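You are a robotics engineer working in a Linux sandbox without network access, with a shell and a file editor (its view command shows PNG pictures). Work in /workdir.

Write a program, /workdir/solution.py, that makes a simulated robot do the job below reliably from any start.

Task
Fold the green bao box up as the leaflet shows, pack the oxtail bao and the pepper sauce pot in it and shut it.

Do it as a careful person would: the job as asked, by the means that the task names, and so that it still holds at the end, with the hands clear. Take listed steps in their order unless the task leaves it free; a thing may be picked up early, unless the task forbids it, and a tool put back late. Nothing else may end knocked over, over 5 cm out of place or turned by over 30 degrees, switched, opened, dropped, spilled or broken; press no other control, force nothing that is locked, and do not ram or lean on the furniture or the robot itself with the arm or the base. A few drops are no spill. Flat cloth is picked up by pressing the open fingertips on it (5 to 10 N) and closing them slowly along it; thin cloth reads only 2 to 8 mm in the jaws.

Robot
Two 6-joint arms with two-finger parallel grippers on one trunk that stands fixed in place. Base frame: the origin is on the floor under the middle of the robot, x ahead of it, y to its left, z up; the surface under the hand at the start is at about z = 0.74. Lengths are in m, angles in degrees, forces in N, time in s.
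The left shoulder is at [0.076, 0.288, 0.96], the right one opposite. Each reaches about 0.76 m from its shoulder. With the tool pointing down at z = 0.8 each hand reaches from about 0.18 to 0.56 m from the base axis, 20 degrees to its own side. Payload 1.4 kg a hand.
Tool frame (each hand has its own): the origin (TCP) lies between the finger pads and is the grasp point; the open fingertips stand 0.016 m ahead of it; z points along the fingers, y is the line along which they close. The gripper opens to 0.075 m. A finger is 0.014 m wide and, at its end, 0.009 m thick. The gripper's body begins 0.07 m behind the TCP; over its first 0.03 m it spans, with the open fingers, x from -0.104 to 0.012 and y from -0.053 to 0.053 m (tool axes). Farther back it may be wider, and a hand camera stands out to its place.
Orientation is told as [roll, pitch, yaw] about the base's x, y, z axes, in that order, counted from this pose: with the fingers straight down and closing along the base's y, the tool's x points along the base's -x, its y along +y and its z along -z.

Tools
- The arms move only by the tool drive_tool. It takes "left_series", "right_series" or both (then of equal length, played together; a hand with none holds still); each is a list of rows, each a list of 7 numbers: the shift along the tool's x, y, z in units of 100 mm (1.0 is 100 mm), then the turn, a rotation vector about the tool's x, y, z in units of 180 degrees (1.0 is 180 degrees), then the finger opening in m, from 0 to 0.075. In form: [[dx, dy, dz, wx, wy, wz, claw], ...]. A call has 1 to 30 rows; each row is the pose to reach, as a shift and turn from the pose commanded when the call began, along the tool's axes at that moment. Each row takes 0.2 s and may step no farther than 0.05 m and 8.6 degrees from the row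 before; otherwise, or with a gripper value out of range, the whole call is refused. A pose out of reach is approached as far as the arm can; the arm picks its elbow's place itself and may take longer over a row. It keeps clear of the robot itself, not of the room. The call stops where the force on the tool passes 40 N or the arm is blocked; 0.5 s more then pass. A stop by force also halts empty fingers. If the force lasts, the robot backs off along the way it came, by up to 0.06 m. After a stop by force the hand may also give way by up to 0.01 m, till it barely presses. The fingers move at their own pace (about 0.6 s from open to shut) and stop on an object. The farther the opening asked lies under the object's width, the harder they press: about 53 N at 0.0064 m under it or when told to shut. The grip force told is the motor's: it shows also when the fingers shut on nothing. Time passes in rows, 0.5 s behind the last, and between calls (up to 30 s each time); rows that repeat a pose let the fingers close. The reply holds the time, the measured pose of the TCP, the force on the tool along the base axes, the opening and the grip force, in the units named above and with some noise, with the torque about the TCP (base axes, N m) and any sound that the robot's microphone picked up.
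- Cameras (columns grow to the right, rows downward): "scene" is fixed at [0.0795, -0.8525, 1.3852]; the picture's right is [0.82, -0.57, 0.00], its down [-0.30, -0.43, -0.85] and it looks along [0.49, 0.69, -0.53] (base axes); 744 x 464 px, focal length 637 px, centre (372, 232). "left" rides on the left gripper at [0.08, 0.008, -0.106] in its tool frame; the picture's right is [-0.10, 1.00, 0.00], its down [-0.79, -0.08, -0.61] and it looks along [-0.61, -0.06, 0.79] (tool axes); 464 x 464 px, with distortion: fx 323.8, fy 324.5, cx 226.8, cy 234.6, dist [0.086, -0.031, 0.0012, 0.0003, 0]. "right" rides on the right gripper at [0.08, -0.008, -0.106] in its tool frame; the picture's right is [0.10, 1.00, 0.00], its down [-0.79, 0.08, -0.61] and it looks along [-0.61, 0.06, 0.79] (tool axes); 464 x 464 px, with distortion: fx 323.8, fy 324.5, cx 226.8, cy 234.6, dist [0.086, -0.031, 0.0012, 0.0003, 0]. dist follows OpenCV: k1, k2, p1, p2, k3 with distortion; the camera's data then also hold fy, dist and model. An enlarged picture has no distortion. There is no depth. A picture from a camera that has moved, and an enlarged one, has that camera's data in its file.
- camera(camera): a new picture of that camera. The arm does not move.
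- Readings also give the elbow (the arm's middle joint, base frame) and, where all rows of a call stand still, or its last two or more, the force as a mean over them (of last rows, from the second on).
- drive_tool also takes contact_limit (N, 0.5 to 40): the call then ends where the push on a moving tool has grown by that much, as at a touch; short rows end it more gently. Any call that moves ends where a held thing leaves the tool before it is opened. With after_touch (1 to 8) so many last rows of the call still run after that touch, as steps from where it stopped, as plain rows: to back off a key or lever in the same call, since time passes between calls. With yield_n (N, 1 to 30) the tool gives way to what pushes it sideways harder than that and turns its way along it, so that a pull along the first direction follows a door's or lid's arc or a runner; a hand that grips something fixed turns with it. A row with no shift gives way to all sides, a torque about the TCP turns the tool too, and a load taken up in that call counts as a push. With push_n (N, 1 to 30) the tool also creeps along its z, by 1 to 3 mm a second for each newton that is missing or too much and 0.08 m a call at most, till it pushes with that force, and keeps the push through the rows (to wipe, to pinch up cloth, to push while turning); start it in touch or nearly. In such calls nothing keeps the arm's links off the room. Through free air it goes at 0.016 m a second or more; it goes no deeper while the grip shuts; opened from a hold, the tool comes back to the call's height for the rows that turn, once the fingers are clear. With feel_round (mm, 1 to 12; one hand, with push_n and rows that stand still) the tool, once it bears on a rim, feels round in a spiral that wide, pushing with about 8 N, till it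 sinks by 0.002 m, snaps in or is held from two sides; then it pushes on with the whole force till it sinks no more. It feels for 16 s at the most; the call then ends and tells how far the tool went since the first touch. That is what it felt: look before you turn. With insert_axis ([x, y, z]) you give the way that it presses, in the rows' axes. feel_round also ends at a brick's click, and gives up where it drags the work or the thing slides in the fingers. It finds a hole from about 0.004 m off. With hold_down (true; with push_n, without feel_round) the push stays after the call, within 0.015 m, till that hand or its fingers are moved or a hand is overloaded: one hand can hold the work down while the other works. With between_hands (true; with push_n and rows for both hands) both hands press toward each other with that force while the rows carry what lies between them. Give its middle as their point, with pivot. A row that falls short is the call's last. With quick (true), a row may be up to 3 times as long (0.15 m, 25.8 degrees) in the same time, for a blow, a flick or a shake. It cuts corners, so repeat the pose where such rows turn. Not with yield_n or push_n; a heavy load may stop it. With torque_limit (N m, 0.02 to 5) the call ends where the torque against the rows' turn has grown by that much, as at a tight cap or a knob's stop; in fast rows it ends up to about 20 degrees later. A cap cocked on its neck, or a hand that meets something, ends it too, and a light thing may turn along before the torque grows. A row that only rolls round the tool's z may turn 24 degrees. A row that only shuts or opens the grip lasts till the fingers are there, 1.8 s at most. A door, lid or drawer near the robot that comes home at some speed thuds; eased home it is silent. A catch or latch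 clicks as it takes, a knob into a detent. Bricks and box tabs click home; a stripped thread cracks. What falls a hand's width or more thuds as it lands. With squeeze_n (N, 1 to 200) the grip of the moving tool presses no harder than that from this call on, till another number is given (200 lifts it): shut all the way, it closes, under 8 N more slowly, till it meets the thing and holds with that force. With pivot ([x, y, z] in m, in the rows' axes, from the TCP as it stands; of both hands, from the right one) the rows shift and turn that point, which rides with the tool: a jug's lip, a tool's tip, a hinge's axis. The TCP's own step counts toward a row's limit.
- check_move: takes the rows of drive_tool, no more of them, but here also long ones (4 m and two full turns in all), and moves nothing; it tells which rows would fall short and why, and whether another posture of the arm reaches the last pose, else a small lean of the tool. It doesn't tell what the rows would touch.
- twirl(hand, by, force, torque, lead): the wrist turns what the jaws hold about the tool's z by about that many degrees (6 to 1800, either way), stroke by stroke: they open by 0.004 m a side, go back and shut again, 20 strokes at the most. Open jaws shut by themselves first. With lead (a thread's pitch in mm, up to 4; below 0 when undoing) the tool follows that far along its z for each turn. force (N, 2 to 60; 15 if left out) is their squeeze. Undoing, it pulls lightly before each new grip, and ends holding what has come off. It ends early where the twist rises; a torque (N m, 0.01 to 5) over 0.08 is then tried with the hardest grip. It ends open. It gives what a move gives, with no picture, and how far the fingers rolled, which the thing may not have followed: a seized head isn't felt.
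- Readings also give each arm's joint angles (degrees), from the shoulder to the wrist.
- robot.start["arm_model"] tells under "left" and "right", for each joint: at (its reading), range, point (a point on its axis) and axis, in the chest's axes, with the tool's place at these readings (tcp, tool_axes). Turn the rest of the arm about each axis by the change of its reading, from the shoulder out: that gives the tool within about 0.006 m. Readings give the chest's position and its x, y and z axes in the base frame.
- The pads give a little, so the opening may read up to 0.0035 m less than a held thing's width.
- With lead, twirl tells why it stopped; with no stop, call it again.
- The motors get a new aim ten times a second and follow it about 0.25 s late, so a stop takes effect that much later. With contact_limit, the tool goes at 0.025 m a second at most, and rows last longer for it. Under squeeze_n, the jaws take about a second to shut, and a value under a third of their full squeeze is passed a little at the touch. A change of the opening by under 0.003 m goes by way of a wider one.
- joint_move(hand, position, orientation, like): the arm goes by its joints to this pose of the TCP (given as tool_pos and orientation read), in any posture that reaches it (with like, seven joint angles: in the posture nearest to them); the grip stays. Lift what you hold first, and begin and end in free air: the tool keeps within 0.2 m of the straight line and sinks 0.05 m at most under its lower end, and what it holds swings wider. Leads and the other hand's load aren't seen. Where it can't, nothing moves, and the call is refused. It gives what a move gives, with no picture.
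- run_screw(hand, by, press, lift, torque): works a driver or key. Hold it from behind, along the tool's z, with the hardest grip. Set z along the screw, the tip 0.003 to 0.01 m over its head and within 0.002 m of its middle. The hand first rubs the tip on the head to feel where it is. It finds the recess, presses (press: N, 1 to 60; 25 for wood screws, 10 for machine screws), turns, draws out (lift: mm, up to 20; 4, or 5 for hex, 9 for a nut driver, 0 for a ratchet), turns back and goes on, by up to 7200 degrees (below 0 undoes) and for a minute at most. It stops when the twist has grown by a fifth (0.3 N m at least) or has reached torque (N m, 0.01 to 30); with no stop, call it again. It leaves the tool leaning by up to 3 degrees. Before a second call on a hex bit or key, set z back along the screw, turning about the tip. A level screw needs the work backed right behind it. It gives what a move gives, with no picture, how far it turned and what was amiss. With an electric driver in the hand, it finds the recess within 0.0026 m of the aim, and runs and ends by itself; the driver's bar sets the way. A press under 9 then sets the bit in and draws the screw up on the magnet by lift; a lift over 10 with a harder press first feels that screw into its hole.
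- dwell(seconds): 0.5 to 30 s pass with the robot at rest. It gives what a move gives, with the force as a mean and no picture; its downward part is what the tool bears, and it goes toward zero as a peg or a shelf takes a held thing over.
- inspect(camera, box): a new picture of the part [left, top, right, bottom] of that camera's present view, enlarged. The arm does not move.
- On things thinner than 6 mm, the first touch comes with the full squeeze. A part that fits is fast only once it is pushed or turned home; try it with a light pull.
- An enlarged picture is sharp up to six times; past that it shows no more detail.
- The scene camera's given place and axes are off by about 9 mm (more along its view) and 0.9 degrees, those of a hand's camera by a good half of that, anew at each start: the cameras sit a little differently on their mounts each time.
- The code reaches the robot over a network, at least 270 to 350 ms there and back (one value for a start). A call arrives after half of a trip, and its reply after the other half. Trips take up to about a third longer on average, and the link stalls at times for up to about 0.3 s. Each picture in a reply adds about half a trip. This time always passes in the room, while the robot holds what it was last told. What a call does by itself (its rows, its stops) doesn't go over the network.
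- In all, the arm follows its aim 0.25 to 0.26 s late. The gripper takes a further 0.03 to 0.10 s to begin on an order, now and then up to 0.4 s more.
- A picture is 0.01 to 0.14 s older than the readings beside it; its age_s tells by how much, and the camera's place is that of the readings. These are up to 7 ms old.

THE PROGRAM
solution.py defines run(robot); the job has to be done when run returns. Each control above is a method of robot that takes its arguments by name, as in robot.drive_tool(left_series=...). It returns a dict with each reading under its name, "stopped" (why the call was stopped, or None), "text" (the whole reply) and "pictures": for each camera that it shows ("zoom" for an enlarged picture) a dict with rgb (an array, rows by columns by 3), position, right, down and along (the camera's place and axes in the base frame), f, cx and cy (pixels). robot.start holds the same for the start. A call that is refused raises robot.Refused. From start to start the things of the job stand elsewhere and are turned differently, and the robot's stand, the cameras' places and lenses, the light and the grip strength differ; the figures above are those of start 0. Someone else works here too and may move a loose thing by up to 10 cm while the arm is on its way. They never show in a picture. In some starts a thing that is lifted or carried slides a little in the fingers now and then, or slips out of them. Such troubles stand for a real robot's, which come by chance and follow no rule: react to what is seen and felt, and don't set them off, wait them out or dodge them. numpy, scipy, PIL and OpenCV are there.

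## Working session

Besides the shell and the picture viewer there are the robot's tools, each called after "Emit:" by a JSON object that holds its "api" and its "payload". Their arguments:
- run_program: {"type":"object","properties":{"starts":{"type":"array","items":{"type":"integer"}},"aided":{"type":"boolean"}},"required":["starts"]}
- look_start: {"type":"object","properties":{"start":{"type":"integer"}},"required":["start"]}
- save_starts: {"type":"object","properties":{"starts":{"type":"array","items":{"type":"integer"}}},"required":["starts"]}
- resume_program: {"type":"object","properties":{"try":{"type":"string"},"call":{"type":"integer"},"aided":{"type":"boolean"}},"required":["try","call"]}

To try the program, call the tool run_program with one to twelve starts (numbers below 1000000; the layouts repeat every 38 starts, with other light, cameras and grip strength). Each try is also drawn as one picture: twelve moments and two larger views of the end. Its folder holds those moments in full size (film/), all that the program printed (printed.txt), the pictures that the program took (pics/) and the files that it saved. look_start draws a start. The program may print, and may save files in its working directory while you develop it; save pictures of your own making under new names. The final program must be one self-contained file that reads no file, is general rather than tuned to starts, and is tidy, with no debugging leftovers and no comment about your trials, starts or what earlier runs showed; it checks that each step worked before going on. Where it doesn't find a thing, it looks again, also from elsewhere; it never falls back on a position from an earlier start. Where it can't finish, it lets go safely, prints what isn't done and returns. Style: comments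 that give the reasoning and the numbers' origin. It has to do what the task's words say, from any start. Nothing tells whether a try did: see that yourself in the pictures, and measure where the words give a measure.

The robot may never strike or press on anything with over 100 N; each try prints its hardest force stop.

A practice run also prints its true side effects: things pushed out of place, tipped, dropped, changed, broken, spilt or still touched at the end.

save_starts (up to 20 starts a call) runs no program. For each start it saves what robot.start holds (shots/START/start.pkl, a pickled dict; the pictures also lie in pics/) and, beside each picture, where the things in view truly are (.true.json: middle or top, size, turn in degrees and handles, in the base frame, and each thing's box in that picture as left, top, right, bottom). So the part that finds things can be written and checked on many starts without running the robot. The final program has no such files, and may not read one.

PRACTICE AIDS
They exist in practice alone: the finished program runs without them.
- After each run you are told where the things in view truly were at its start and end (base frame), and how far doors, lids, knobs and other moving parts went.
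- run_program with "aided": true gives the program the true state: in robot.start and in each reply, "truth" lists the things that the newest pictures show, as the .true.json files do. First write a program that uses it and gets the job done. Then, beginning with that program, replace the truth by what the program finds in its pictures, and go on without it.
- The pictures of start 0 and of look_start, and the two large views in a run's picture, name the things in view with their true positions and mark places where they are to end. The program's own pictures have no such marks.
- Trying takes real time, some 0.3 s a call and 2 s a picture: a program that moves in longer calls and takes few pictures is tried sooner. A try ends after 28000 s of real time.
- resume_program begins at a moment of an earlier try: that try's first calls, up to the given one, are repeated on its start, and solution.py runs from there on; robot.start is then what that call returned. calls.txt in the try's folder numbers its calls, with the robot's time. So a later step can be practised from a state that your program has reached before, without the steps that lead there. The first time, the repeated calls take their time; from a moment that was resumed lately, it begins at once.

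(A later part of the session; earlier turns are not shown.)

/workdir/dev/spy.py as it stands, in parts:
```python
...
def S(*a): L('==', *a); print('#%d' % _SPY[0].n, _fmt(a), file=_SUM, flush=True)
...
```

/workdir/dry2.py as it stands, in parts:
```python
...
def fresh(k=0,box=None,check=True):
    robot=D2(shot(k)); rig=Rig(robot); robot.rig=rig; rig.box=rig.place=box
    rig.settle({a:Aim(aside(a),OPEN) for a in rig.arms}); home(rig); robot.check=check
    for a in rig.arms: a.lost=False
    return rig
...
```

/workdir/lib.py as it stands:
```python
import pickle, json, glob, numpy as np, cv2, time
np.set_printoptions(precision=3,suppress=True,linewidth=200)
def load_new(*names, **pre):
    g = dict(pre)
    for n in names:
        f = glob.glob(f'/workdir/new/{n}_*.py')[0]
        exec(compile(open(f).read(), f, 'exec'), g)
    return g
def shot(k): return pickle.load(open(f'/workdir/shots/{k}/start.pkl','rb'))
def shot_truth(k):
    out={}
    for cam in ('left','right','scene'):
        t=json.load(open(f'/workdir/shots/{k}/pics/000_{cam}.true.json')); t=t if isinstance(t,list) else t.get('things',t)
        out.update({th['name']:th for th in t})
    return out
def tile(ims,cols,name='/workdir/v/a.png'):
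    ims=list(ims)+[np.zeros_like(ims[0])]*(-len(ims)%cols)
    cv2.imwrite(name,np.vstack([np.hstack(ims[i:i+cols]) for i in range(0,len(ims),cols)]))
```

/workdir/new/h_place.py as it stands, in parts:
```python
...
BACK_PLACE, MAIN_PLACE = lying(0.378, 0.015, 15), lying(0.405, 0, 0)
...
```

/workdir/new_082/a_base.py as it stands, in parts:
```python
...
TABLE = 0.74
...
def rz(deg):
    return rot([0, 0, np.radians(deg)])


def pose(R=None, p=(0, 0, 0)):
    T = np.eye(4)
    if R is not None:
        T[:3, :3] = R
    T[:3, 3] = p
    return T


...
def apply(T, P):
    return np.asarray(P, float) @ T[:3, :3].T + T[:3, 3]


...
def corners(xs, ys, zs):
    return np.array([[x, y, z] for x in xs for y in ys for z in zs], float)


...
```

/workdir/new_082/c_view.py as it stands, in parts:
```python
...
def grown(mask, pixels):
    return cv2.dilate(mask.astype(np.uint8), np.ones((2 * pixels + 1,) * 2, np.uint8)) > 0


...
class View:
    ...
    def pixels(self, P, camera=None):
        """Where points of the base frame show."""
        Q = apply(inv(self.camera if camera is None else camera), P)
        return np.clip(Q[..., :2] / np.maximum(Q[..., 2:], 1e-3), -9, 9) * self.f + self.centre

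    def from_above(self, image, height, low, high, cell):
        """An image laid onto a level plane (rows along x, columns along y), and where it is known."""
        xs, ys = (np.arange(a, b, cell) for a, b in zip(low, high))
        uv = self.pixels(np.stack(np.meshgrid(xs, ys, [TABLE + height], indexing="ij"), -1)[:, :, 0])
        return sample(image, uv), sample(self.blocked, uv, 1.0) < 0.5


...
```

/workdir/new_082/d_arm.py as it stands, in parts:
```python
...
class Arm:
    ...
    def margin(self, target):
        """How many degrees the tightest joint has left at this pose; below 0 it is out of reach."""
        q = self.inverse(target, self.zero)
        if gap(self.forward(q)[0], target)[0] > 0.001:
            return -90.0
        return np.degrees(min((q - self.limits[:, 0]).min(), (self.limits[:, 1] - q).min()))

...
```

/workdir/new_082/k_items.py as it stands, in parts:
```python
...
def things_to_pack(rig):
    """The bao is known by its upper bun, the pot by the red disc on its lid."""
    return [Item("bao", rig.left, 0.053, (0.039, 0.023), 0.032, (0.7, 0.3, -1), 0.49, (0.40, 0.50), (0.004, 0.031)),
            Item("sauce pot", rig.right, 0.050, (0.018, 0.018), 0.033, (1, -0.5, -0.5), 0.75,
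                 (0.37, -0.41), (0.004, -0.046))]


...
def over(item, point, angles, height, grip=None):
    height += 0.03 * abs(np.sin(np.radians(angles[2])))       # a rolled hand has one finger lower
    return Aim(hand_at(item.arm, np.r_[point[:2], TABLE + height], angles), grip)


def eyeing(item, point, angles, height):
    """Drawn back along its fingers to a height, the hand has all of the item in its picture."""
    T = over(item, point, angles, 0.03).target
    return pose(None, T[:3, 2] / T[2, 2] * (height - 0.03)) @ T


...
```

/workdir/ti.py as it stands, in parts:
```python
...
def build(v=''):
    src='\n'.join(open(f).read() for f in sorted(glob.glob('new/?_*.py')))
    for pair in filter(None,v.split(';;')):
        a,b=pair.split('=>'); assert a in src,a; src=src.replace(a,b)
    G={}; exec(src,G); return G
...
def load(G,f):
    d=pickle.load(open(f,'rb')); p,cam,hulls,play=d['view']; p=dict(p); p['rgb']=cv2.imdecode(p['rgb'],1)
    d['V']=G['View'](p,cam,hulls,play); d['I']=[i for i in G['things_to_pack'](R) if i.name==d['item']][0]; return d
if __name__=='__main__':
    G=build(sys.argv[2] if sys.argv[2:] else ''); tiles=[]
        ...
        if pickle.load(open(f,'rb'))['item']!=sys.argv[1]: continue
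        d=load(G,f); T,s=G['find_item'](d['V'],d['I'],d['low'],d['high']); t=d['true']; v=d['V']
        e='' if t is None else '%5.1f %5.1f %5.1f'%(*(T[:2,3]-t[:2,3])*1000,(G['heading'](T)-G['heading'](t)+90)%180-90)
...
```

View /workdir/v/a.png

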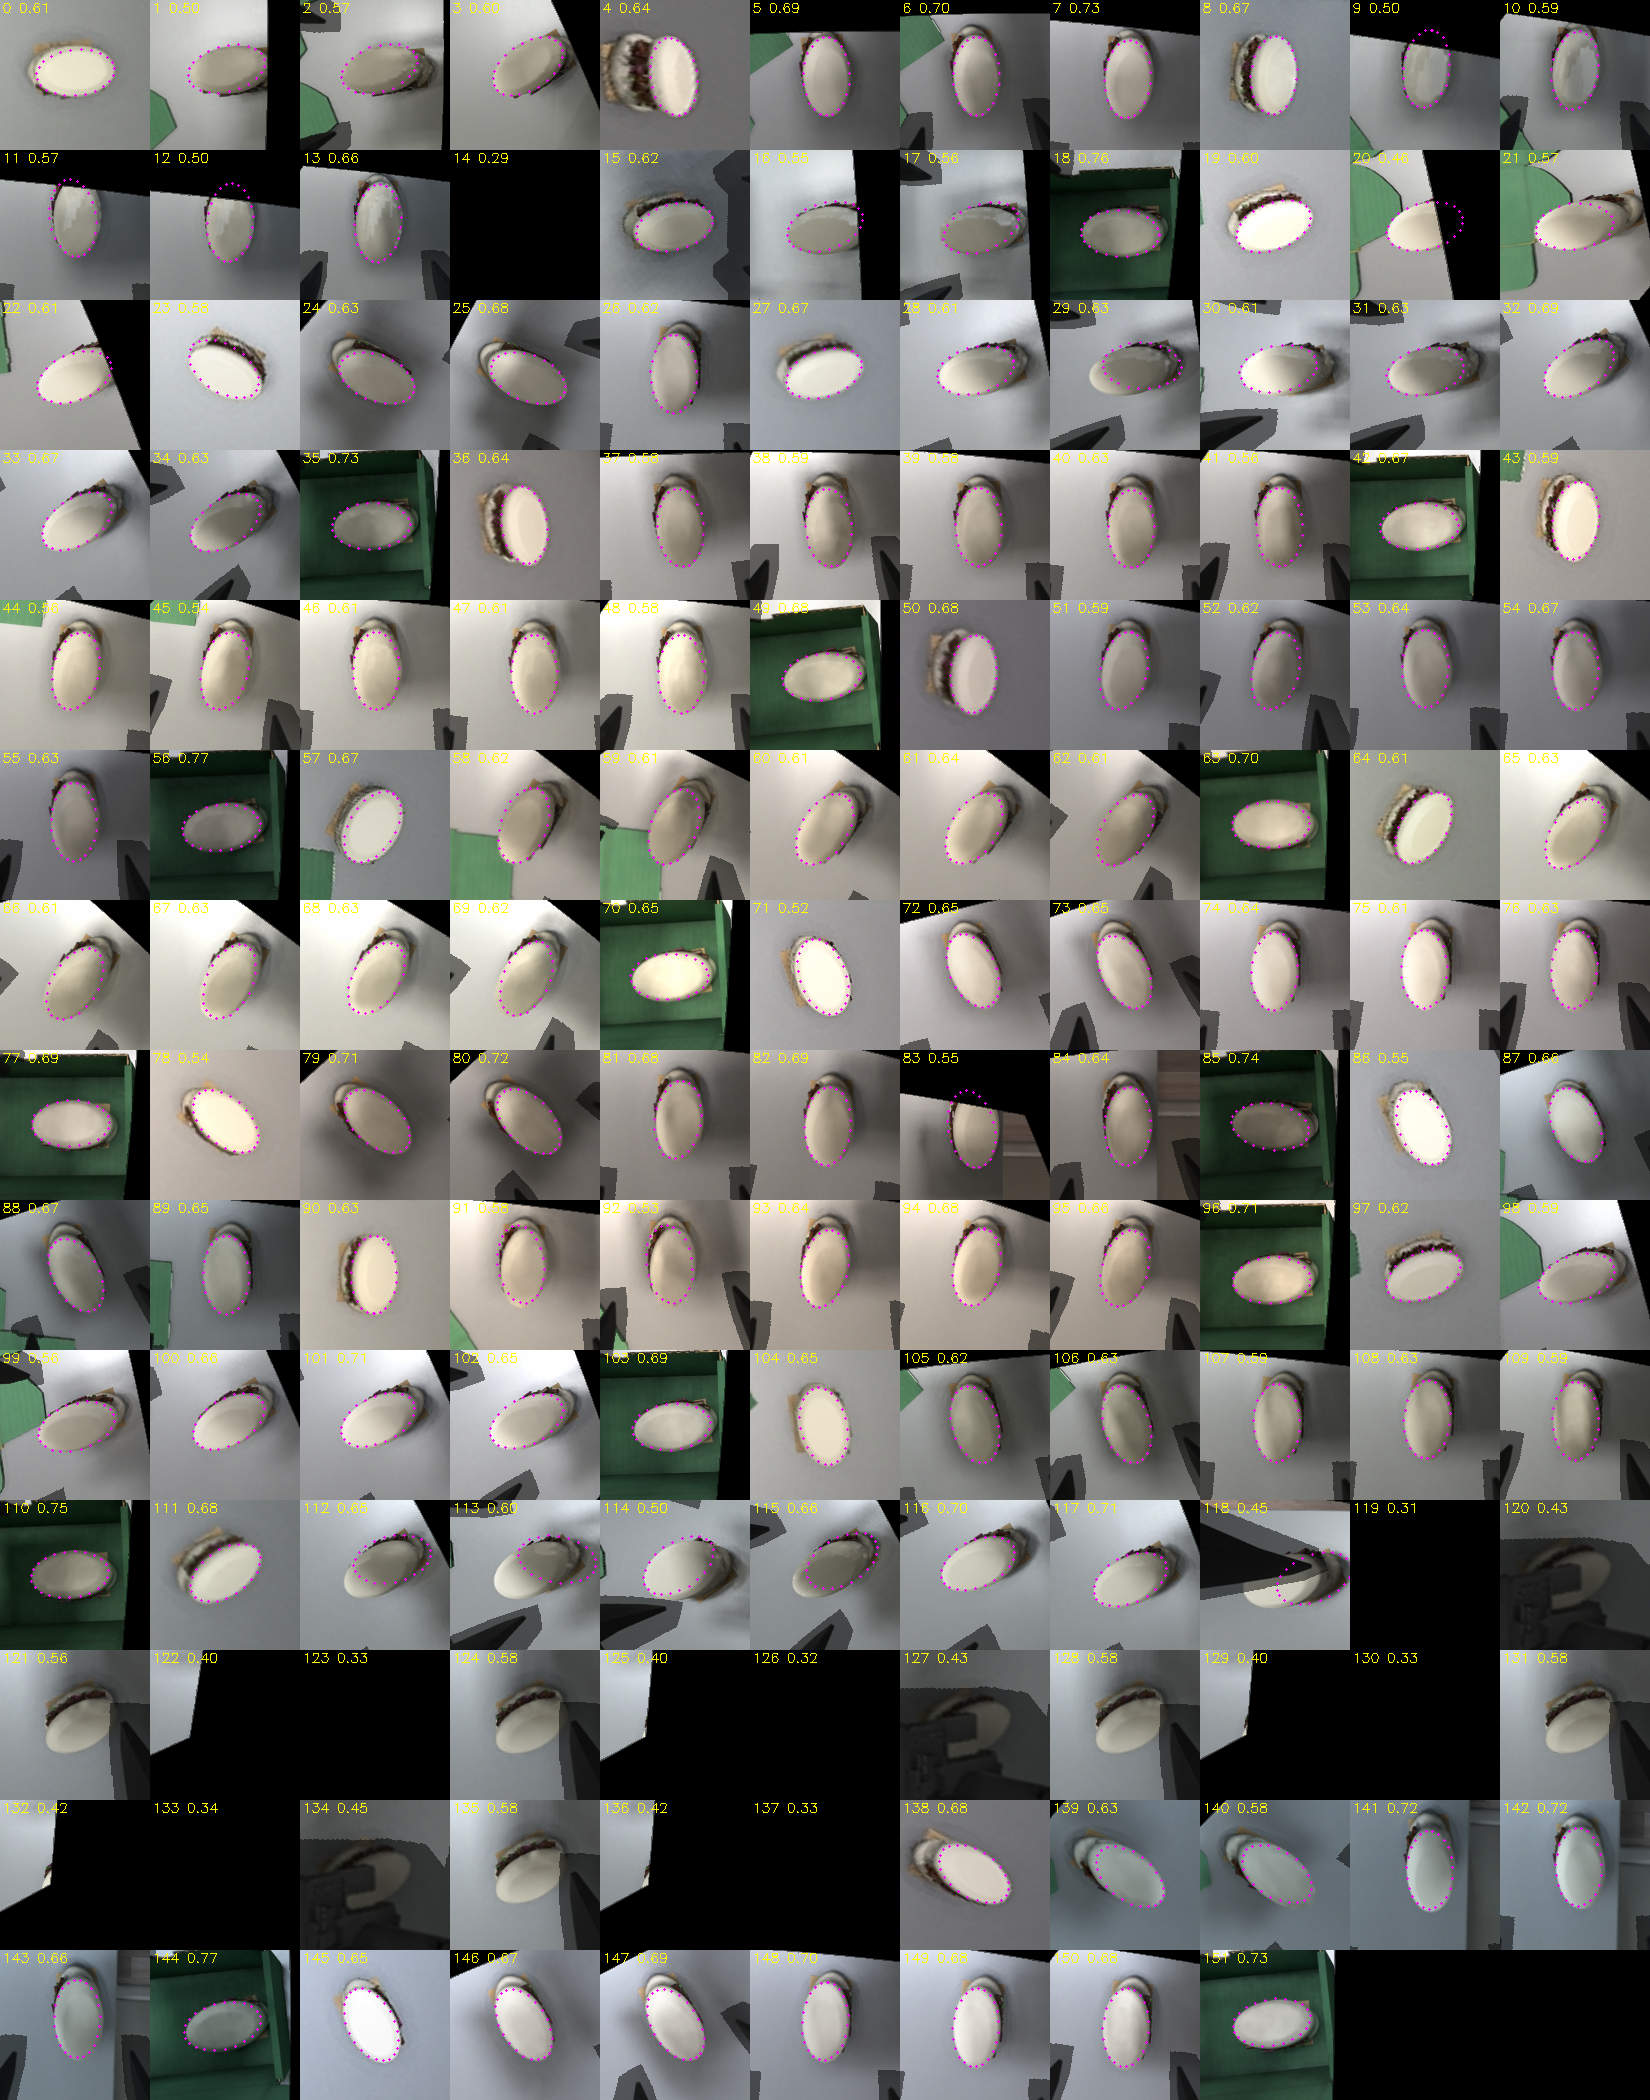

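```bash
cd /workdir; ls shots | wc -l; ls shots | tr '\n' ' '; ls shots/3 shots/3/pics; cat shots/3/pics/*scene*.true.json | head -c 900; ls t*.py; ls runs/07*/item_*.pkl | wc -l
```

```text
24
0 1 10 11 12 13 14 15 16 17 18 19 2 3 38 39 4 40 41 5 6 7 8 9 shots/3:
pics
start.pkl

shots/3/pics:
000_left.json
000_left.png
000_left.true.json
000_right.json
000_right.png
000_right.true.json
000_scene.json
000_scene.png
000_scene.true.json
{"time_s": 0.0, "things": [{"name": "green bao box", "centre": [0.442, 0.118, 0.741], "size": [0.181, 0.112, 0.002], "yaw": -141.0, "tilt": 0, "foot_top_z": [0.74, 0.742], "box": [226, 138, 296, 235]}, {"name": "oxtail bao", "centre": [0.327, 0.333, 0.761], "size": [0.081, 0.053, 0.042], "yaw": 0.0, "tilt": 0, "foot_top_z": [0.74, 0.782], "box": [107, 134, 154, 178]}, {"name": "green bao box inside", "top": [0.445, 0.115, 0.742], "size": [0.142, 0.086], "yaw": -141.0}, {"name": "pepper sauce pot", "centre": [0.503, -0.383, 0.756], "size": [0.05, 0.05, 0.033], "yaw": -145.0, "tilt": 0, "foot_top_z": [0.74, 0.773], "box": [492, 324, 523, 355]}, {"name": "green bao box front wall", "centre": [0.386, 0.187, 0.741], "moves": "turns", "axis": [0.78, 0.63, 0.0], "pivot": [0.407, 0.162, 0.741], "now": 0.0, "shut_open": [90.0, 0.0], "box": [188, 138, 235, 232]}, {"name": "green bao box right front1.py
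t_again.py
t_lid.py
t_over.py
t_over2.py
t_pack.py
tables.py
tchroma.py
te.py
ti.py
ti2.py
tile.py
tips.py
tp.py
tshow.py
tv.py
83
```

```bash
cd /workdir; cat ti2.py; cat > tq.py <<'E'
# compare item detectors: python3 tq.py bao file_with_find_item ...
import sys,glob,pickle,os
from ti import *
G=build(); name=sys.argv[1]
cache='/tmp/tq_%s.pkl'%name.replace(' ','')
def cases():
    out=[]
    I=[i for i in G['things_to_pack'](R) if i.name==name][0]
    for f in sorted(glob.glob('runs/0[789]*/item_*.pkl')):
        d=pickle.load(open(f,'rb'))
        if d['item']!=name or d['true'] is None: continue
        d=load(G,f); out.append((f[5:-4].replace('start','').replace('item_',''),d['V'],d['true'],d['low'],d['high']))
    return out
if __name__=='__main__':
    C=cases(); I=[i for i in G['things_to_pack'](R) if i.name==name][0]
    for var in sys.argv[2:]:
        H=dict(G)
        if var!='now':
            f,*subs=var.split(';;'); src=open(f).read()
            for s in subs: a,b=s.split('=>'); assert a in src,a; src=src.replace(a,b)
            exec(src,H)
        rows=[]
        for tag,V,t,low,high in C:
            a=np.linspace(0,6.28,24); P=G['apply'](t,np.c_[np.c_[np.cos(a),np.sin(a)]*I.half_axes,a*0+I.height]); vis=(G['sample'](V.blocked,V.pixels(P)[None],1.0)<0.5).mean()
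            T,s=H['find_item'](V,I,low,high); e=np.linalg.norm(T[:2,3]-t[:2,3])*1000; h=(G['heading'](T)-G['heading'](t)+90)%180-90
            keep=V.blocked.copy(); m=np.zeros(keep.shape,np.uint8); cv2.fillConvexPoly(m,cv2.convexHull(V.pixels(G['apply'](t,G['corners']((-.05,.05),(-.035,.035),(0,.045)))).astype(np.int32)),1); V.blocked=keep|(m>0)
            s2=H['find_item'](V,I,low,high)[1]; V.blocked=keep
            rows.append((tag,vis,s,e,h,s2))
        full=[r for r in rows if r[1]>0.9]; part=[r for r in rows if 0.6<r[1]<=0.9]
        E=np.array([r[3] for r in full]); Hh=np.abs([r[4] for r in full]); S=np.array([r[2] for r in full]); F=np.array([r[5] for r in rows])
        print(var[-60:],'\n  n',len(full),'err med %.1f 95%% %.1f max %.1f | head %.1f %.1f | true min %.2f 3%% %.2f med %.2f | false 90%% %.2f 97%% %.2f max %.2f'%(np.median(E),np.percentile(E,95),E.max(),np.median(Hh),Hh.max(),S.min(),np.percentile(S,3),np.median(S),np.percentile(F,90),np.percentile(F,97),F.max()))
        print('  bad',' '.join('%s:%.0f'%(r[0],r[3]) for r in full if r[3]>11),'| part',' '.join('%.2f/%.0f'%(r[2],r[3]) for r in part))
        print('  low',' '.join('%s:%.2f'%(r[0],r[2]) for r in sorted(full,key=lambda r:r[2])[:4]),'| false',' '.join('%s:%.2f'%(r[0],r[5]) for r in sorted(rows,key=lambda r:-r[5])[:7]))
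E
cat > /tmp/fi1.py <<'E'
def find_item(view, item, low, high):
    cell = 0.0015
    logs, known = view.from_above(np.log(view.rgb + 15), item.height, low, high, cell)

    def slope(image, blur, faint, wide):       # as a complex number, of length 1 on a clear edge
        rows, columns = np.gradient(cv2.GaussianBlur(image, (0, 0), blur) - cv2.GaussianBlur(image, (0, 0), wide))
        return (rows + 1j * columns) / np.sqrt(rows ** 2 + columns ** 2 + faint ** 2) * ~grown(~known, 3)

    tint, light = 0.4 * slope(logs @ item.tint, 1.3, 0.008, 6), 0.6 * slope(logs.mean(2), 0.8, 0.015, 2.5) ** 2
    maps = [cv2.GaussianBlur(part.astype(np.float32), (0, 0), 0.8) for z in (tint, light) for part in (z.real, z.imag)]
    circle = np.exp(1j * np.linspace(0, 2 * np.pi, 96, endpoint=False))
    long, short = np.array(item.half_axes) / cell
    best = (-1, None)
    for turn in np.arange(0, 180, 180 if item.round else 4):
        turned = np.exp(1j * np.radians(turn))
        rim = (long * circle.real + 1j * short * circle.imag) * turned
        inward = -np.exp(1j * np.angle(short * circle.real + 1j * long * circle.imag)) * turned
        cells, score = tuple(np.round([rim.real + 30, rim.imag + 30]).astype(int)), 0
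        for image, wanted in zip(maps, (inward.real, inward.imag, (inward ** 2).real, (inward ** 2).imag)):
            kernel = np.zeros((61, 61), np.float32)
            np.add.at(kernel, cells, wanted / len(rim))
            score = score + cv2.filter2D(image, -1, kernel, borderType=cv2.BORDER_CONSTANT)
        _, top, _, (column, row) = cv2.minMaxLoc(score)
        if top > best[0]:
            best = top, pose(rz(turn), np.r_[np.array(low) + np.array([row, column]) * cell, TABLE])
    return best[1], best[0]
E
export OMP_NUM_THREADS=1; (time python3 tq.py bao now > /tmp/o1 2>&1 &  python3 tq.py bao /tmp/fi1.py > /tmp/o2 2>&1; wait); cat /tmp/o1 /tmp/o2
```

```text
from ti import *
def one(f):
    d=load(G,f); v=d['V']; t=d['true']; T,s=G['find_item'](v,d['I'],d['low'],d['high'])
    if t is None: return f,np.nan,s,np.zeros(3)
    c=t[:2,3]; T,s=G['find_item'](v,d['I'],d['low'],d['high'])
    e=np.r_[(T[:2,3]-c)*1000,(G['heading'](T)-G['heading'](t)+90)%180-90 if not d['I'].round else 0]
    # hide the item and see what else scores, anywhere
    P=G['apply'](t,G['corners']((-.043,.043) if not d['I'].round else (-.026,.026),(-.028,.028),(0,0.043)))
    m=np.zeros(v.blocked.shape,np.uint8); cv2.fillConvexPoly(m,cv2.convexHull(v.pixels(P).astype(np.int32)),1); v.blocked=v.blocked|(m>0)
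    sg=1 if d['item']=='bao' else -1
    return f,s,G['find_item'](v,d['I'],np.array([0.09,sg*0.25-0.33]),np.array([0.77,sg*0.25+0.33]))[1],e
fs=[f for f in sorted(glob.glob(os.environ.get('PAT','runs/0[78]*/item_*.pkl'))) if pickle.load(open(f,'rb'))['item'][:3]==sys.argv[1]]
from multiprocessing import Pool
cv2.setNumThreads(1)
for v in sys.argv[2:]:
    G=build(v)
    with Pool(2) as p: R=p.map(one,fs)
    s=np.array([r[1] for r in R]); o=np.array([r[2] for r in R]); E=np.array([r[3] for r in R]); good=(np.abs(E[:,:2]).max(1)<10)&~np.isnan(s)
    print('==',v); print('true low',[(k,round(s[k],2)) for k in np.argsort(np.where(good,s,9))[:12]]); print('false high',[(k,round(o[k],2)) for k in np.argsort(-o)[:6]])
    print('wrong',[(k,round(s[k],2)) for k in np.flatnonzero(~good&~np.isnan(s))],'err',np.abs(E[good]).mean(0).round(1),np.abs(E[good]).max(0).round(1))
now 
  n 163 err med 4.1 95% 18.6 max 145.0 | head 5.4 44.7 | true min 0.50 3% 0.54 med 0.63 | false 90% 0.40 97% 0.46 max 0.58
  bad 081_4/049:19 083_41/044:11 083_41/047:12 083_46/046:23 083_46/049:36 083_46/055:22 083_46/064:12 083_46/441:144 083_46/454:145 083_46/468:145 083_46/481:143 083_46/495:144 | part 0.59/5 0.58/3 0.59/2 0.59/6 0.50/6 0.50/6 0.55/2 0.46/1 0.61/2 0.55/5 0.50/10
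  low 080_14/046:0.50 082_19/043:0.52 083_41/047:0.53 077_8/046:0.54 | false 083_46/454:0.58 083_46/468:0.58 083_46/481:0.58 083_46/495:0.58 083_46/441:0.56 083_46/043:0.48 083_46/493:0.45
/tmp/fi1.py 
  n 163 err med 4.5 95% 9.1 max 10.7 | head 9.4 14.5 | true min 0.41 3% 0.43 med 0.54 | false 90% 0.33 97% 0.38 max 0.43
  bad  | part 0.50/5 0.50/3 0.48/4 0.51/8 0.40/6 0.43/6 0.43/6 0.38/1 0.50/4 0.51/7 0.38/9
  low 080_14/046:0.41 077_8/046:0.42 080_14/049:0.42 076_8/047:0.43 | false 083_46/484:0.43 083_46/444:0.42 083_46/498:0.41 083_46/471:0.41 083_46/457:0.40 083_41/041:0.38 083_38/043:0.38
real	4m37.547s
user	4m32.187s
sys	0m1.990s
```

```bash
cd /workdir; cat t_pack.py | head -40; python3 - <<'E'
from ti import *
G=build()
for n in ('069','118','140','169'):
    d=pickle.load(open('runs/083_start40/item_%s.pkl'%n,'rb')); c=d['view'][1]; print(n,c[:3,3].round(3),c[:3,2].round(2))
E
sed -n 135,145p runs/083_start40/log.txt | cut -c1-200
```

```text
from dry2 import *
rig=fresh(0,MAIN_PLACE,False); items=things_to_pack(rig)
for box,back in ((lying(.415,.014,5.6),85),(lying(.404,.002,1.7),88),(lying(.405,0,-4),88)):
  rig.box=box
  rig.folds.update({n:90 for n in CREASES if n.split()[-1] in('ear','outer','top','inner')},back=back,front=84)
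  for it,turn in ((items[0],0),(items[0],124),(items[1],0)):
    arm=it.arm; it.place=pose(rz(turn),it.parking); berth=apply(box,it.berth)
    s,e=grasp_angles(rig,it,berth,[(90-arm.sign*heading(box),-9)])
    T=over(it,berth,e,0.012).target; q=arm.inverse(T,arm.zero)
    c=C.clearance(arm.side,T,it.width+0.008,C.card_points(rig.folds,box),True,q)
    print(it.name,np.round(s),np.round(e),np.degrees(q).round(),{k:(round(v[0]),v[1]) for k,v in c.items() if v[0]<22 and v[1]!='table'})
069 [ 0.211 -0.27   0.939] [-0.07  0.82 -0.56]
118 [ 0.101 -0.155  0.961] [ 0.68  0.07 -0.73]
140 [ 0.105 -0.141  0.96 ] [ 0.69  0.07 -0.73]
169 [ 0.1   -0.153  0.961] [ 0.68  0.07 -0.73]
#114 check right hand would fall short: row 2, 3 (row 2: the arm would meet the robot's body; short by 0.09 m and 0.0 degrees; another posture of the arm reaches
#115 check right hand would fall short: row 1, 2, 3 (row 1: the arm would meet the robot's body; short by 0.118 m and 48.0 degrees; another posture of the arm re
#116 check every row is in reach
#117 pick_up:1606 R [-241, -359, 119] F [1, 0, 0] w74.6 
==   item sauce pot (205,-138,0.0) 0.31 true (206,-136,-66.2)
==   RETREAT Stopped('the item is no longer there')
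#119 retreat:671 R [-248, -362, 199] F [1, 0, 0] w74.6 
#120 home:659 R [-37, -420, 169] F [0, 1, 0] w74.6 
  item sauce pot (204,-134,0.0) 0.947 true (206,-136,-66.2)
#122 check right hand would fall short: row 2 (row 2: the arm would meet the robot's body; short by 0.01 m and 0.0 degrees; another posture of the arm reaches th
#123 check right hand would fall short: row 2, 3, 4 (row 2: the arm would meet the robot's body; short by 0.11 m and 0.0 degrees; another posture of the arm reac
```

```bash
cd /workdir; cat ed.py; cat dry2.py | head -40; cat > /tmp/opt.py <<'E'
from dry2 import *
rig=fresh(0,MAIN_PLACE,False); items=things_to_pack(rig)
B=np.r_[corners((-0.104, 0.012), (-0.06, 0.06), (-0.09, -0.058)),corners((-0.075, -0.013), (-0.031, 0.031), (-0.2, -0.09)),corners((-0.02, 0.102), (-0.022, 0.022), (-0.128, -0.092))]
def room(T):
    P=apply(T,B); return np.maximum(P[:,0]-0.16,np.abs(P[:,1])-0.17).min()
it=items[1]; arm=it.arm
for p in ((0.206,-0.136),(0.199,-0.138),(0.19,-0.13),(0.2,-0.08),(0.2,-0.25)):
    out=[]
    for yaw in range(-90,121,30):
        for pitch in range(-42,31,12):
            for roll in (0,-12,12,24,36):
                a=(yaw,pitch,roll); Ts=[eyeing(it,p,a,0.12),over(it,p,a,0.01).target]
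                r=min(map(room,Ts))
                if r>0:
                    m=min(arm.margin(T) for T in Ts)
                    if m>6: out.append((abs(pitch+18)+2*abs(roll),a,round(r*1000),round(m)))
    print(p,len(out),[o[1:] for o in sorted(out)[:12]])
E
cp /tmp/opt.py t_opt.py; python3 t_opt.py
```

```text
def sub(f,a,b):
    import glob
    f=glob.glob('/workdir/new/'+f+'_*.py')[0] if len(f)==1 else '/workdir/'+f
    s=open(f).read(); assert s.count(a)==1,(f,a,s.count(a)); open(f,'w').write(s.replace(a,b))
def between(f,a,b,new):
    import glob
    f=glob.glob('/workdir/new/'+f+'_*.py')[0] if len(f)==1 else '/workdir/'+f
    s=open(f).read(); i=s.index(a); j=s.index(b,i+1) if b else len(s); open(f,'w').write(s[:i]+new+s[j:])
"""Dry run of the whole chain in new/: joint margins, trunk, card (transit rows), items, arm against arm."""
import sys, glob, numpy as np
import clear as C
from dry import Dry
from lib import shot, shot_truth
G={}
for f in sorted(glob.glob('/workdir/new/?_*.py')): exec(compile(open(f).read().replace('length) < 0.014','length) < 9'),f,'exec'),G)
globals().update({k:v for k,v in G.items() if not k.startswith('__')})
class D2(Dry):
    def __init__(s,start,warn=3): Dry.__init__(s,dict(G,Arm=C.Arm),start,warn); s.rig=None; s.items=[]; s.check=False; s.hook=D2.row; s.worst={}
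    def where(s):
        f=sys._getframe(); out=[]
        while f:
            if '/new/' in f.f_code.co_filename and f.f_code.co_name not in ('play','move','attempt','repeat','<lambda>'): out.append('%s:%d'%(f.f_code.co_name,f.f_lineno))
            f=f.f_back
        return ' < '.join(out[:3])
    def note(s,kind,mm,what,lim):
        if mm<lim and mm<s.worst.get(kind,(999,))[0]: s.worst[kind]=(mm,what)
    def row(s):
        for side in s.moving:
            T,w,q=s.T[side],s.w[side],s.q[side]
            P=C.all_parts(side,T,w,q); N=[n for n,v in P.items() if n not in('upper','elbow','fore') for _ in v]; V=np.vstack([v for n,v in P.items() if n not in('upper','elbow','fore')])
            d=V[:,0]-np.interp(np.abs(V[:,1]),(0.17,0.3),(0.175,0.05)); s.note(side+' trunk',d.min()*1000,N[d.argmin()]+str(np.round(V[d.argmin()],2)),0)
            if not s.check: continue
            w_=s.where()
            if s.transit and "drag" not in w_:
                c=C.clearance(side,T,w,C.card_points(s.rig.folds,s.rig.box),True,q); n=min(c,key=lambda k:c[k][0]+(99 if c[k][1]=='table' else 0)); s.note(side+' card',c[n][0],n+'-'+c[n][1],6)
            for it in s.items:
                if it.place is not None and it.arm.side==side and not any(k in w_ for k in ('pick_up','put_down','park','pack')):
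                    t=np.linspace(0,6.28,16); Q=np.array([it.place[:3,3]+[r*np.cos(a),r*np.sin(a),z] for a in t for r,z in ((it.half_axes[0]+.006,.03),(.02,.042))])
                    c=C.clearance(side,T,w,(Q,np.zeros(len(Q),int)),True,q); n=min(c,key=lambda k:c[k][0]+(999 if c[k][1]=='table' else 0))
                    if c[n][1]!='table': s.note(side+' item',c[n][0],n,20)
        if s.check and np.linalg.norm(s.T['left'][:3,3]-s.T['right'][:3,3])<0.33:
            b=C.between(s.T['left'],s.w['left'],s.T['right'],s.w['right']).split(); s.note('arms',float(b[1]),b[0],15)
    def drive_tool(s,**kw):
        s.moving=[k for k in s.arms if k+'_series' in kw]; s.worst={}
        r=Dry.drive_tool(s,**kw)
        if s.worst: print('#%d'%s.n,{k:'%.0f %s'%v for k,v in s.worst.items()},s.where())
        for k in s.arms: r[k+'_grip_width']=max(s.w[k],s.held.get(k,0.0011))
        if 'lock_side' in s.where():
(0.206, -0.136) 48 [((90, -18, 12), 3, 32), ((30, -6, 12), 6, 30), ((90, -30, 12), 3, 25), ((90, -6, 12), 3, 30), ((-60, 6, -12), 2, 26), ((-60, 30, 0), 10, 29), ((-30, 30, 0), 5, 22), ((0, 30, 0), 12, 11), ((30, 6, 12), 12, 32), ((60, -18, 24), 5, 31), ((60, 6, 12), 7, 26), ((90, -42, 12), 3, 16)]
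(0.199, -0.138) 37 [((-60, 30, 0), 3, 27), ((0, 30, 0), 5, 12), ((30, 6, 12), 14, 32), ((90, -18, 24), 14, 20), ((-60, 18, -12), 8, 26), ((30, -6, 24), 8, 28), ((30, 18, 12), 0, 20), ((60, -30, 24), 4, 20), ((60, -6, 24), 7, 27), ((60, 18, 12), 9, 15), ((90, -30, 24), 14, 18), ((90, -6, 24), 14, 18)]
(0.19, -0.13) 26 [((30, 6, 12), 6, 33), ((90, -18, 24), 5, 21), ((90, -30, 24), 5, 20), ((90, -6, 24), 5, 19), ((-60, 30, -12), 9, 24), ((-30, 30, -12), 2, 12), ((30, 6, 24), 16, 30), ((30, 30, 12), 2, 7), ((60, -42, 24), 9, 9), ((60, -18, 36), 5, 20), ((60, 6, 24), 7, 20), ((90, -42, 24), 5, 10)]
(0.2, -0.08) 21 [((-60, 30, 0), 1, 30), ((0, 30, 0), 6, 10), ((90, -18, 24), 15, 23), ((-60, 18, -12), 9, 27), ((60, -6, 24), 8, 30), ((60, 18, 12), 9, 10), ((90, -30, 24), 15, 25), ((90, -6, 24), 15, 17), ((-60, 30, -12), 19, 26), ((-30, 30, -12), 12, 10), ((0, 30, 12), 2, 17), ((30, -18, 36), 2, 23)]
(0.2, -0.25) 106 [((60, -18, 0), 11, 6), ((90, -18, 0), 4, 10), ((-90, -6, 0), 18, 11), ((0, -6, 0), 20, 16), ((30, -6, 0), 38, 16), ((60, -6, 0), 29, 15), ((120, -6, 0), 27, 12), ((-90, 6, 0), 18, 10), ((-60, 6, 0), 13, 17), ((-30, 6, 0), 16, 23), ((0, 6, 0), 36, 27), ((30, -18, 12), 61, 9)]
```

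```bash
cd /workdir; cat > tq.py <<'E'
# compare item detectors: python3 tq.py bao file[;;a=>b] ...
import sys,glob,pickle,os,json
from ti import *
from multiprocessing import Pool
cv2.setNumThreads(1)
G=build(); name=sys.argv[1]; I=[i for i in G['things_to_pack'](R) if i.name==name][0]
cache='/tmp/tq_%s.pkl'%name.replace(' ','')
class Flat:
    def __init__(s,rgb,known): s.rgb,s.known=rgb,known
    def from_above(s,image,*a): return image,s.known
def cases():
    out=[]; seen=set(); sg=1 if name=='bao' else -1
    for f in sorted(glob.glob('runs/0[789]*/item_*.pkl')):
        d=pickle.load(open(f,'rb'))
        if d['item']!=name or d['true'] is None: continue
        key=(f[:17],tuple(d['view'][1][:3,3].round(2)),tuple(d['true'][:2,3].round(2)))
        if key in seen: continue
        seen.add(key); d=load(G,f); V,t=d['V'],d['true']; low=np.array([0.09,sg*0.27-0.36]); high=np.array([0.77,sg*0.27+0.36])
        rgb,known=V.from_above(V.rgb,I.height,low,high,0.0015)
        r,c=np.nonzero(known); r0,r1,c0,c1=max(r.min()-10,0),r.max()+10,max(c.min()-10,0),c.max()+10
        a=np.linspace(0,6.28,24); P=G['apply'](t,np.c_[np.c_[np.cos(a),np.sin(a)]*I.half_axes,a*0+I.height]); vis=(G['sample'](V.blocked,V.pixels(P)[None],1.0)<0.5).mean()
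        out.append((f[5:-4].replace('start','').replace('item_',''),rgb[r0:r1,c0:c1].astype(np.float16),known[r0:r1,c0:c1],low+np.array([r0,c0])*0.0015,t,vis))
    return out
def one(c):
    tag,rgb,known,low,t,vis=c
    T,s,field=H['find_item'](Flat(rgb.astype(np.float32),known),I,low,None); e=np.linalg.norm(T[:2,3]-t[:2,3])*1000; h=(G['heading'](T)-G['heading'](t)+90)%180-90
    r,cc=np.indices(field.shape); far=np.hypot(low[0]+r*0.0015-t[0,3],low[1]+cc*0.0015-t[1,3])>0.07
    return tag,vis,s if e<40 else field[~far].max() if (~far).any() else 0,e,h,field[far].max()
if __name__=='__main__':
    if not os.path.exists(cache): pickle.dump(cases(),open(cache,'wb'))
    C=pickle.load(open(cache,'rb'))
    for var in sys.argv[2:]:
        H=dict(G); f,*subs=var.split(';;'); src=open(f).read()
        for s in subs: a,b=s.split('=>'); assert a in src,a; src=src.replace(a,b)
        src=src.replace('best = (-1, None)','best = (-1, None); field=-9').replace('        _, top, _,','        field=np.maximum(field,score)\n        _, top, _,').replace('return best[1], best[0]','return best[1], best[0], field')
        exec(src,H)
        with Pool(2) as p: rows=p.map(one,C)
        full=[r for r in rows if r[1]>0.9]; part=[r for r in rows if 0.6<r[1]<=0.9]
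        E=np.array([r[3] for r in full]); Hh=np.abs([r[4] for r in full]); S=np.array([r[2] for r in full]); F=np.array([r[5] for r in rows])
        print(var[-100:],'\n  n',len(full),'err med %.1f 95%% %.1f max %.1f | head %.1f %.1f | true min %.2f 3%% %.2f med %.2f | false 90%% %.2f 97%% %.2f max %.2f'%(np.median(E),np.percentile(E,95),E.max(),np.median(Hh),Hh.max(),S.min(),np.percentile(S,3),np.median(S),np.percentile(F,90),np.percentile(F,97),F.max()))
        print('  bad',' '.join('%s:%.0f'%(r[0],r[3]) for r in full if r[3]>11),'| part',' '.join('%.2f/%.0f'%(r[2],r[3]) for r in part))
        print('  low',' '.join('%s:%.2f'%(r[0],r[2]) for r in sorted(full,key=lambda r:r[2])[:4]),'| false',' '.join('%s:%.2f'%(r[0],r[5]) for r in sorted(rows,key=lambda r:-r[5])[:6]),flush=True)
E
cat > /tmp/fi2.py <<'E'
def find_item(view, item, low, high):
    cell = 0.0015
    logs, known = view.from_above(np.log(view.rgb + 15), item.height, low, high, cell)

    def slope(image, blur, faint, wide):       # as a complex number, of length 1 on a clear edge
        rows, columns = np.gradient(cv2.GaussianBlur(image, (0, 0), blur) - 1.0*cv2.GaussianBlur(image, (0, 0), wide))
        return (rows + 1j * columns) / np.sqrt(rows ** 2 + columns ** 2 + faint ** 2) * ~grown(~known, 3)

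    tint, light = 0.4 * slope(logs @ item.tint, 1.3, 0.008, 6), 0.6 * slope(logs.mean(2), 0.8, 0.015, 2.5) ** 2
    maps = [cv2.GaussianBlur(part.astype(np.float32), (0, 0), 0.8) for z in (tint, light) for part in (z.real, z.imag)]
    circle = np.exp(1j * np.linspace(0, 2 * np.pi, 96, endpoint=False))
    long, short = np.array(item.half_axes) / cell
    best = (-1, None)
    for turn in np.arange(0, 180, 180 if item.round else 6):
        turned = np.exp(1j * np.radians(turn))
        rim = (long * circle.real + 1j * short * circle.imag) * turned
        inward = -np.exp(1j * np.angle(short * circle.real + 1j * long * circle.imag)) * turned
        cells, score = tuple(np.round([rim.real + 30, rim.imag + 30]).astype(int)), 0
        W=1+0.0*(circle**2).real
        for image, wanted in zip(maps, (inward.real, inward.imag, (inward ** 2).real, (inward ** 2).imag)):
            kernel = np.zeros((61, 61), np.float32)
            np.add.at(kernel, cells, W*wanted / len(rim))
            score = score + cv2.filter2D(image, -1, kernel, borderType=cv2.BORDER_CONSTANT)
        IN=0
        if IN:
            kernel = cv2.ellipse(np.zeros((61, 61), np.float32), (30,30), (int(short-5),int(long-8)), -turn, 0, 360, 1, -1)
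            score = score - IN*cv2.filter2D(np.abs(light).astype(np.float32), -1, kernel/kernel.sum(), borderType=cv2.BORDER_CONSTANT)
        _, top, _, (column, row) = cv2.minMaxLoc(score)
        if top > best[0]:
            best = top, pose(rz(turn), np.r_[np.array(low) + np.array([row, column]) * cell, TABLE])
    return best[1], best[0]
E
export OMP_NUM_THREADS=1; time python3 tq.py bao /tmp/fi2.py '/tmp/fi2.py;;IN=0=>IN=0.5' '/tmp/fi2.py;;1+0.0=>1+0.4' '/tmp/fi2.py;;0.008, 6)=>0.008, 20)' '/tmp/fi2.py;;0.015, 2.5=>0.015, 5' '/tmp/fi2.py;;0.015, 2.5=>0.008, 2.5'
```

```text
/tmp/fi2.py 
  n 159 err med 4.7 95% 8.7 max 11.7 | head 8.8 16.4 | true min 0.41 3% 0.43 med 0.54 | false 90% 0.31 97% 0.37 max 0.42
  bad 081_9/448:12 | part 0.49/6 0.50/4 0.48/3 0.50/7 0.39/6 0.43/5 0.42/7 0.38/2 0.50/3 0.49/6 0.38/9
  low 080_14/049:0.41 077_8/046:0.42 080_14/046:0.42 076_8/047:0.43 | false 083_46/444:0.42 083_46/498:0.40 083_46/457:0.40 083_41/041:0.38 082_18/043:0.38 083_50/045:0.38
/tmp/fi2.py;;IN=0=>IN=0.5 
  n 159 err med 4.4 95% 8.9 max 11.7 | head 8.4 16.4 | true min 0.34 3% 0.38 med 0.49 | false 90% 0.26 97% 0.32 max 0.37
  bad 081_9/448:12 083_46/064:12 | part 0.45/6 0.46/3 0.42/5 0.46/7 0.31/6 0.35/5 0.38/7 0.34/2 0.47/3 0.40/6 0.36/9
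  low 080_14/049:0.34 077_8/046:0.37 083_41/047:0.37 080_3/454:0.37 | false 083_46/444:0.37 083_50/045:0.36 083_46/498:0.35 083_46/457:0.34 081_9/043:0.33 081_6/045:0.32
/tmp/fi2.py;;1+0.0=>1+0.4 
  n 159 err med 4.7 95% 8.8 max 11.7 | head 8.1 16.4 | true min 0.36 3% 0.41 med 0.52 | false 90% 0.30 97% 0.37 max 0.40
  bad 081_9/448:12 | part 0.46/6 0.47/3 0.45/5 0.47/7 0.37/6 0.40/5 0.40/2 0.37/2 0.47/4 0.48/6 0.38/10
  low 080_14/046:0.36 080_14/049:0.36 077_8/046:0.38 076_8/047:0.39 | false 083_46/444:0.40 083_46/498:0.39 083_46/457:0.38 083_38/043:0.38 081_6/045:0.38 082_18/043:0.37
/tmp/fi2.py;;0.008, 6)=>0.008, 20) 
  n 159 err med 4.7 95% 10.3 max 20.4 | head 7.8 16.4 | true min 0.45 3% 0.46 med 0.57 | false 90% 0.37 97% 0.40 max 0.43
  bad 076_8/050:15 077_8/049:12 083_41/047:20 083_46/064:12 | part 0.52/6 0.52/3 0.51/3 0.53/7 0.42/6 0.45/5 0.46/8 0.41/2 0.54/3 0.51/6 0.39/11
  low 083_38/043:0.45 077_8/046:0.45 082_19/043:0.45 080_14/049:0.46 | false 083_50/045:0.43 083_38/043:0.43 083_49/373:0.42 083_46/444:0.41 081_6/045:0.40 083_46/439:0.40
Still running in the background as job /tmp/bash_jobs.1000/4ba8df9e594b (pid 5941).
```

```bash
tail -12 /tmp/bash_jobs.1000/4ba8df9e594b/stdout; cd /workdir; export OMP_NUM_THREADS=1;  python3 tq.py "sauce pot" /tmp/fi2.py
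```

```text
/tmp/fi2.py;;0.008, 6)=>0.008, 20) 
  n 159 err med 4.7 95% 10.3 max 20.4 | head 7.8 16.4 | true min 0.45 3% 0.46 med 0.57 | false 90% 0.37 97% 0.40 max 0.43
  bad 076_8/050:15 077_8/049:12 083_41/047:20 083_46/064:12 | part 0.52/6 0.52/3 0.51/3 0.53/7 0.42/6 0.45/5 0.46/8 0.41/2 0.54/3 0.51/6 0.39/11
  low 083_38/043:0.45 077_8/046:0.45 082_19/043:0.45 080_14/049:0.46 | false 083_50/045:0.43 083_38/043:0.43 083_49/373:0.42 083_46/444:0.41 081_6/045:0.40 083_46/439:0.40
/tmp/fi2.py;;0.015, 2.5=>0.015, 5 
  n 159 err med 4.1 95% 9.0 max 11.7 | head 6.2 25.5 | true min 0.41 3% 0.45 med 0.56 | false 90% 0.33 97% 0.40 max 0.43
  bad 076_13/050:12 081_9/448:12 083_46/064:12 | part 0.50/5 0.50/3 0.49/3 0.48/8 0.41/6 0.47/5 0.45/7 0.38/2 0.47/3 0.49/6 0.40/9
  low 080_14/046:0.41 077_8/046:0.44 076_8/047:0.45 083_41/047:0.45 | false 083_46/444:0.43 083_49/373:0.42 081_9/043:0.42 082_18/043:0.41 083_46/457:0.41 083_46/498:0.40
/tmp/fi2.py;;0.015, 2.5=>0.008, 2.5 
  n 159 err med 4.7 95% 8.9 max 11.7 | head 9.6 16.5 | true min 0.44 3% 0.47 med 0.58 | false 90% 0.35 97% 0.39 max 0.43
  bad 081_9/448:12 | part 0.52/6 0.52/4 0.51/3 0.53/8 0.41/6 0.45/5 0.46/6 0.40/2 0.54/4 0.51/6 0.42/9
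  low 077_8/046:0.44 080_14/049:0.44 080_14/046:0.45 076_8/047:0.46 | false 083_46/444:0.43 083_46/457:0.41 083_46/498:0.41 081_6/045:0.40 083_38/043:0.40 082_18/043:0.40
/tmp/fi2.py 
  n 165 err med 3.8 95% 12.1 max 227.7 | head 51.1 89.6 | true min 0.17 3% 0.84 med 0.92 | false 90% 0.34 97% 0.40 max 0.42
  bad 076_12/064:16 078_2/099:162 080_3/060:13 080_3/063:13 080_3/071:18 083_40/118:223 083_40/140:228 083_41/073:14 083_41/456:12 083_46/081:12 | part 
  low 083_40/118:0.17 078_2/099:0.17 083_40/140:0.22 077_12/063:0.42 | false 082_15/410:0.42 083_50/456:0.42 083_50/436:0.42 083_45/411:0.41 083_38/414:0.41 083_49/416:0.40
```

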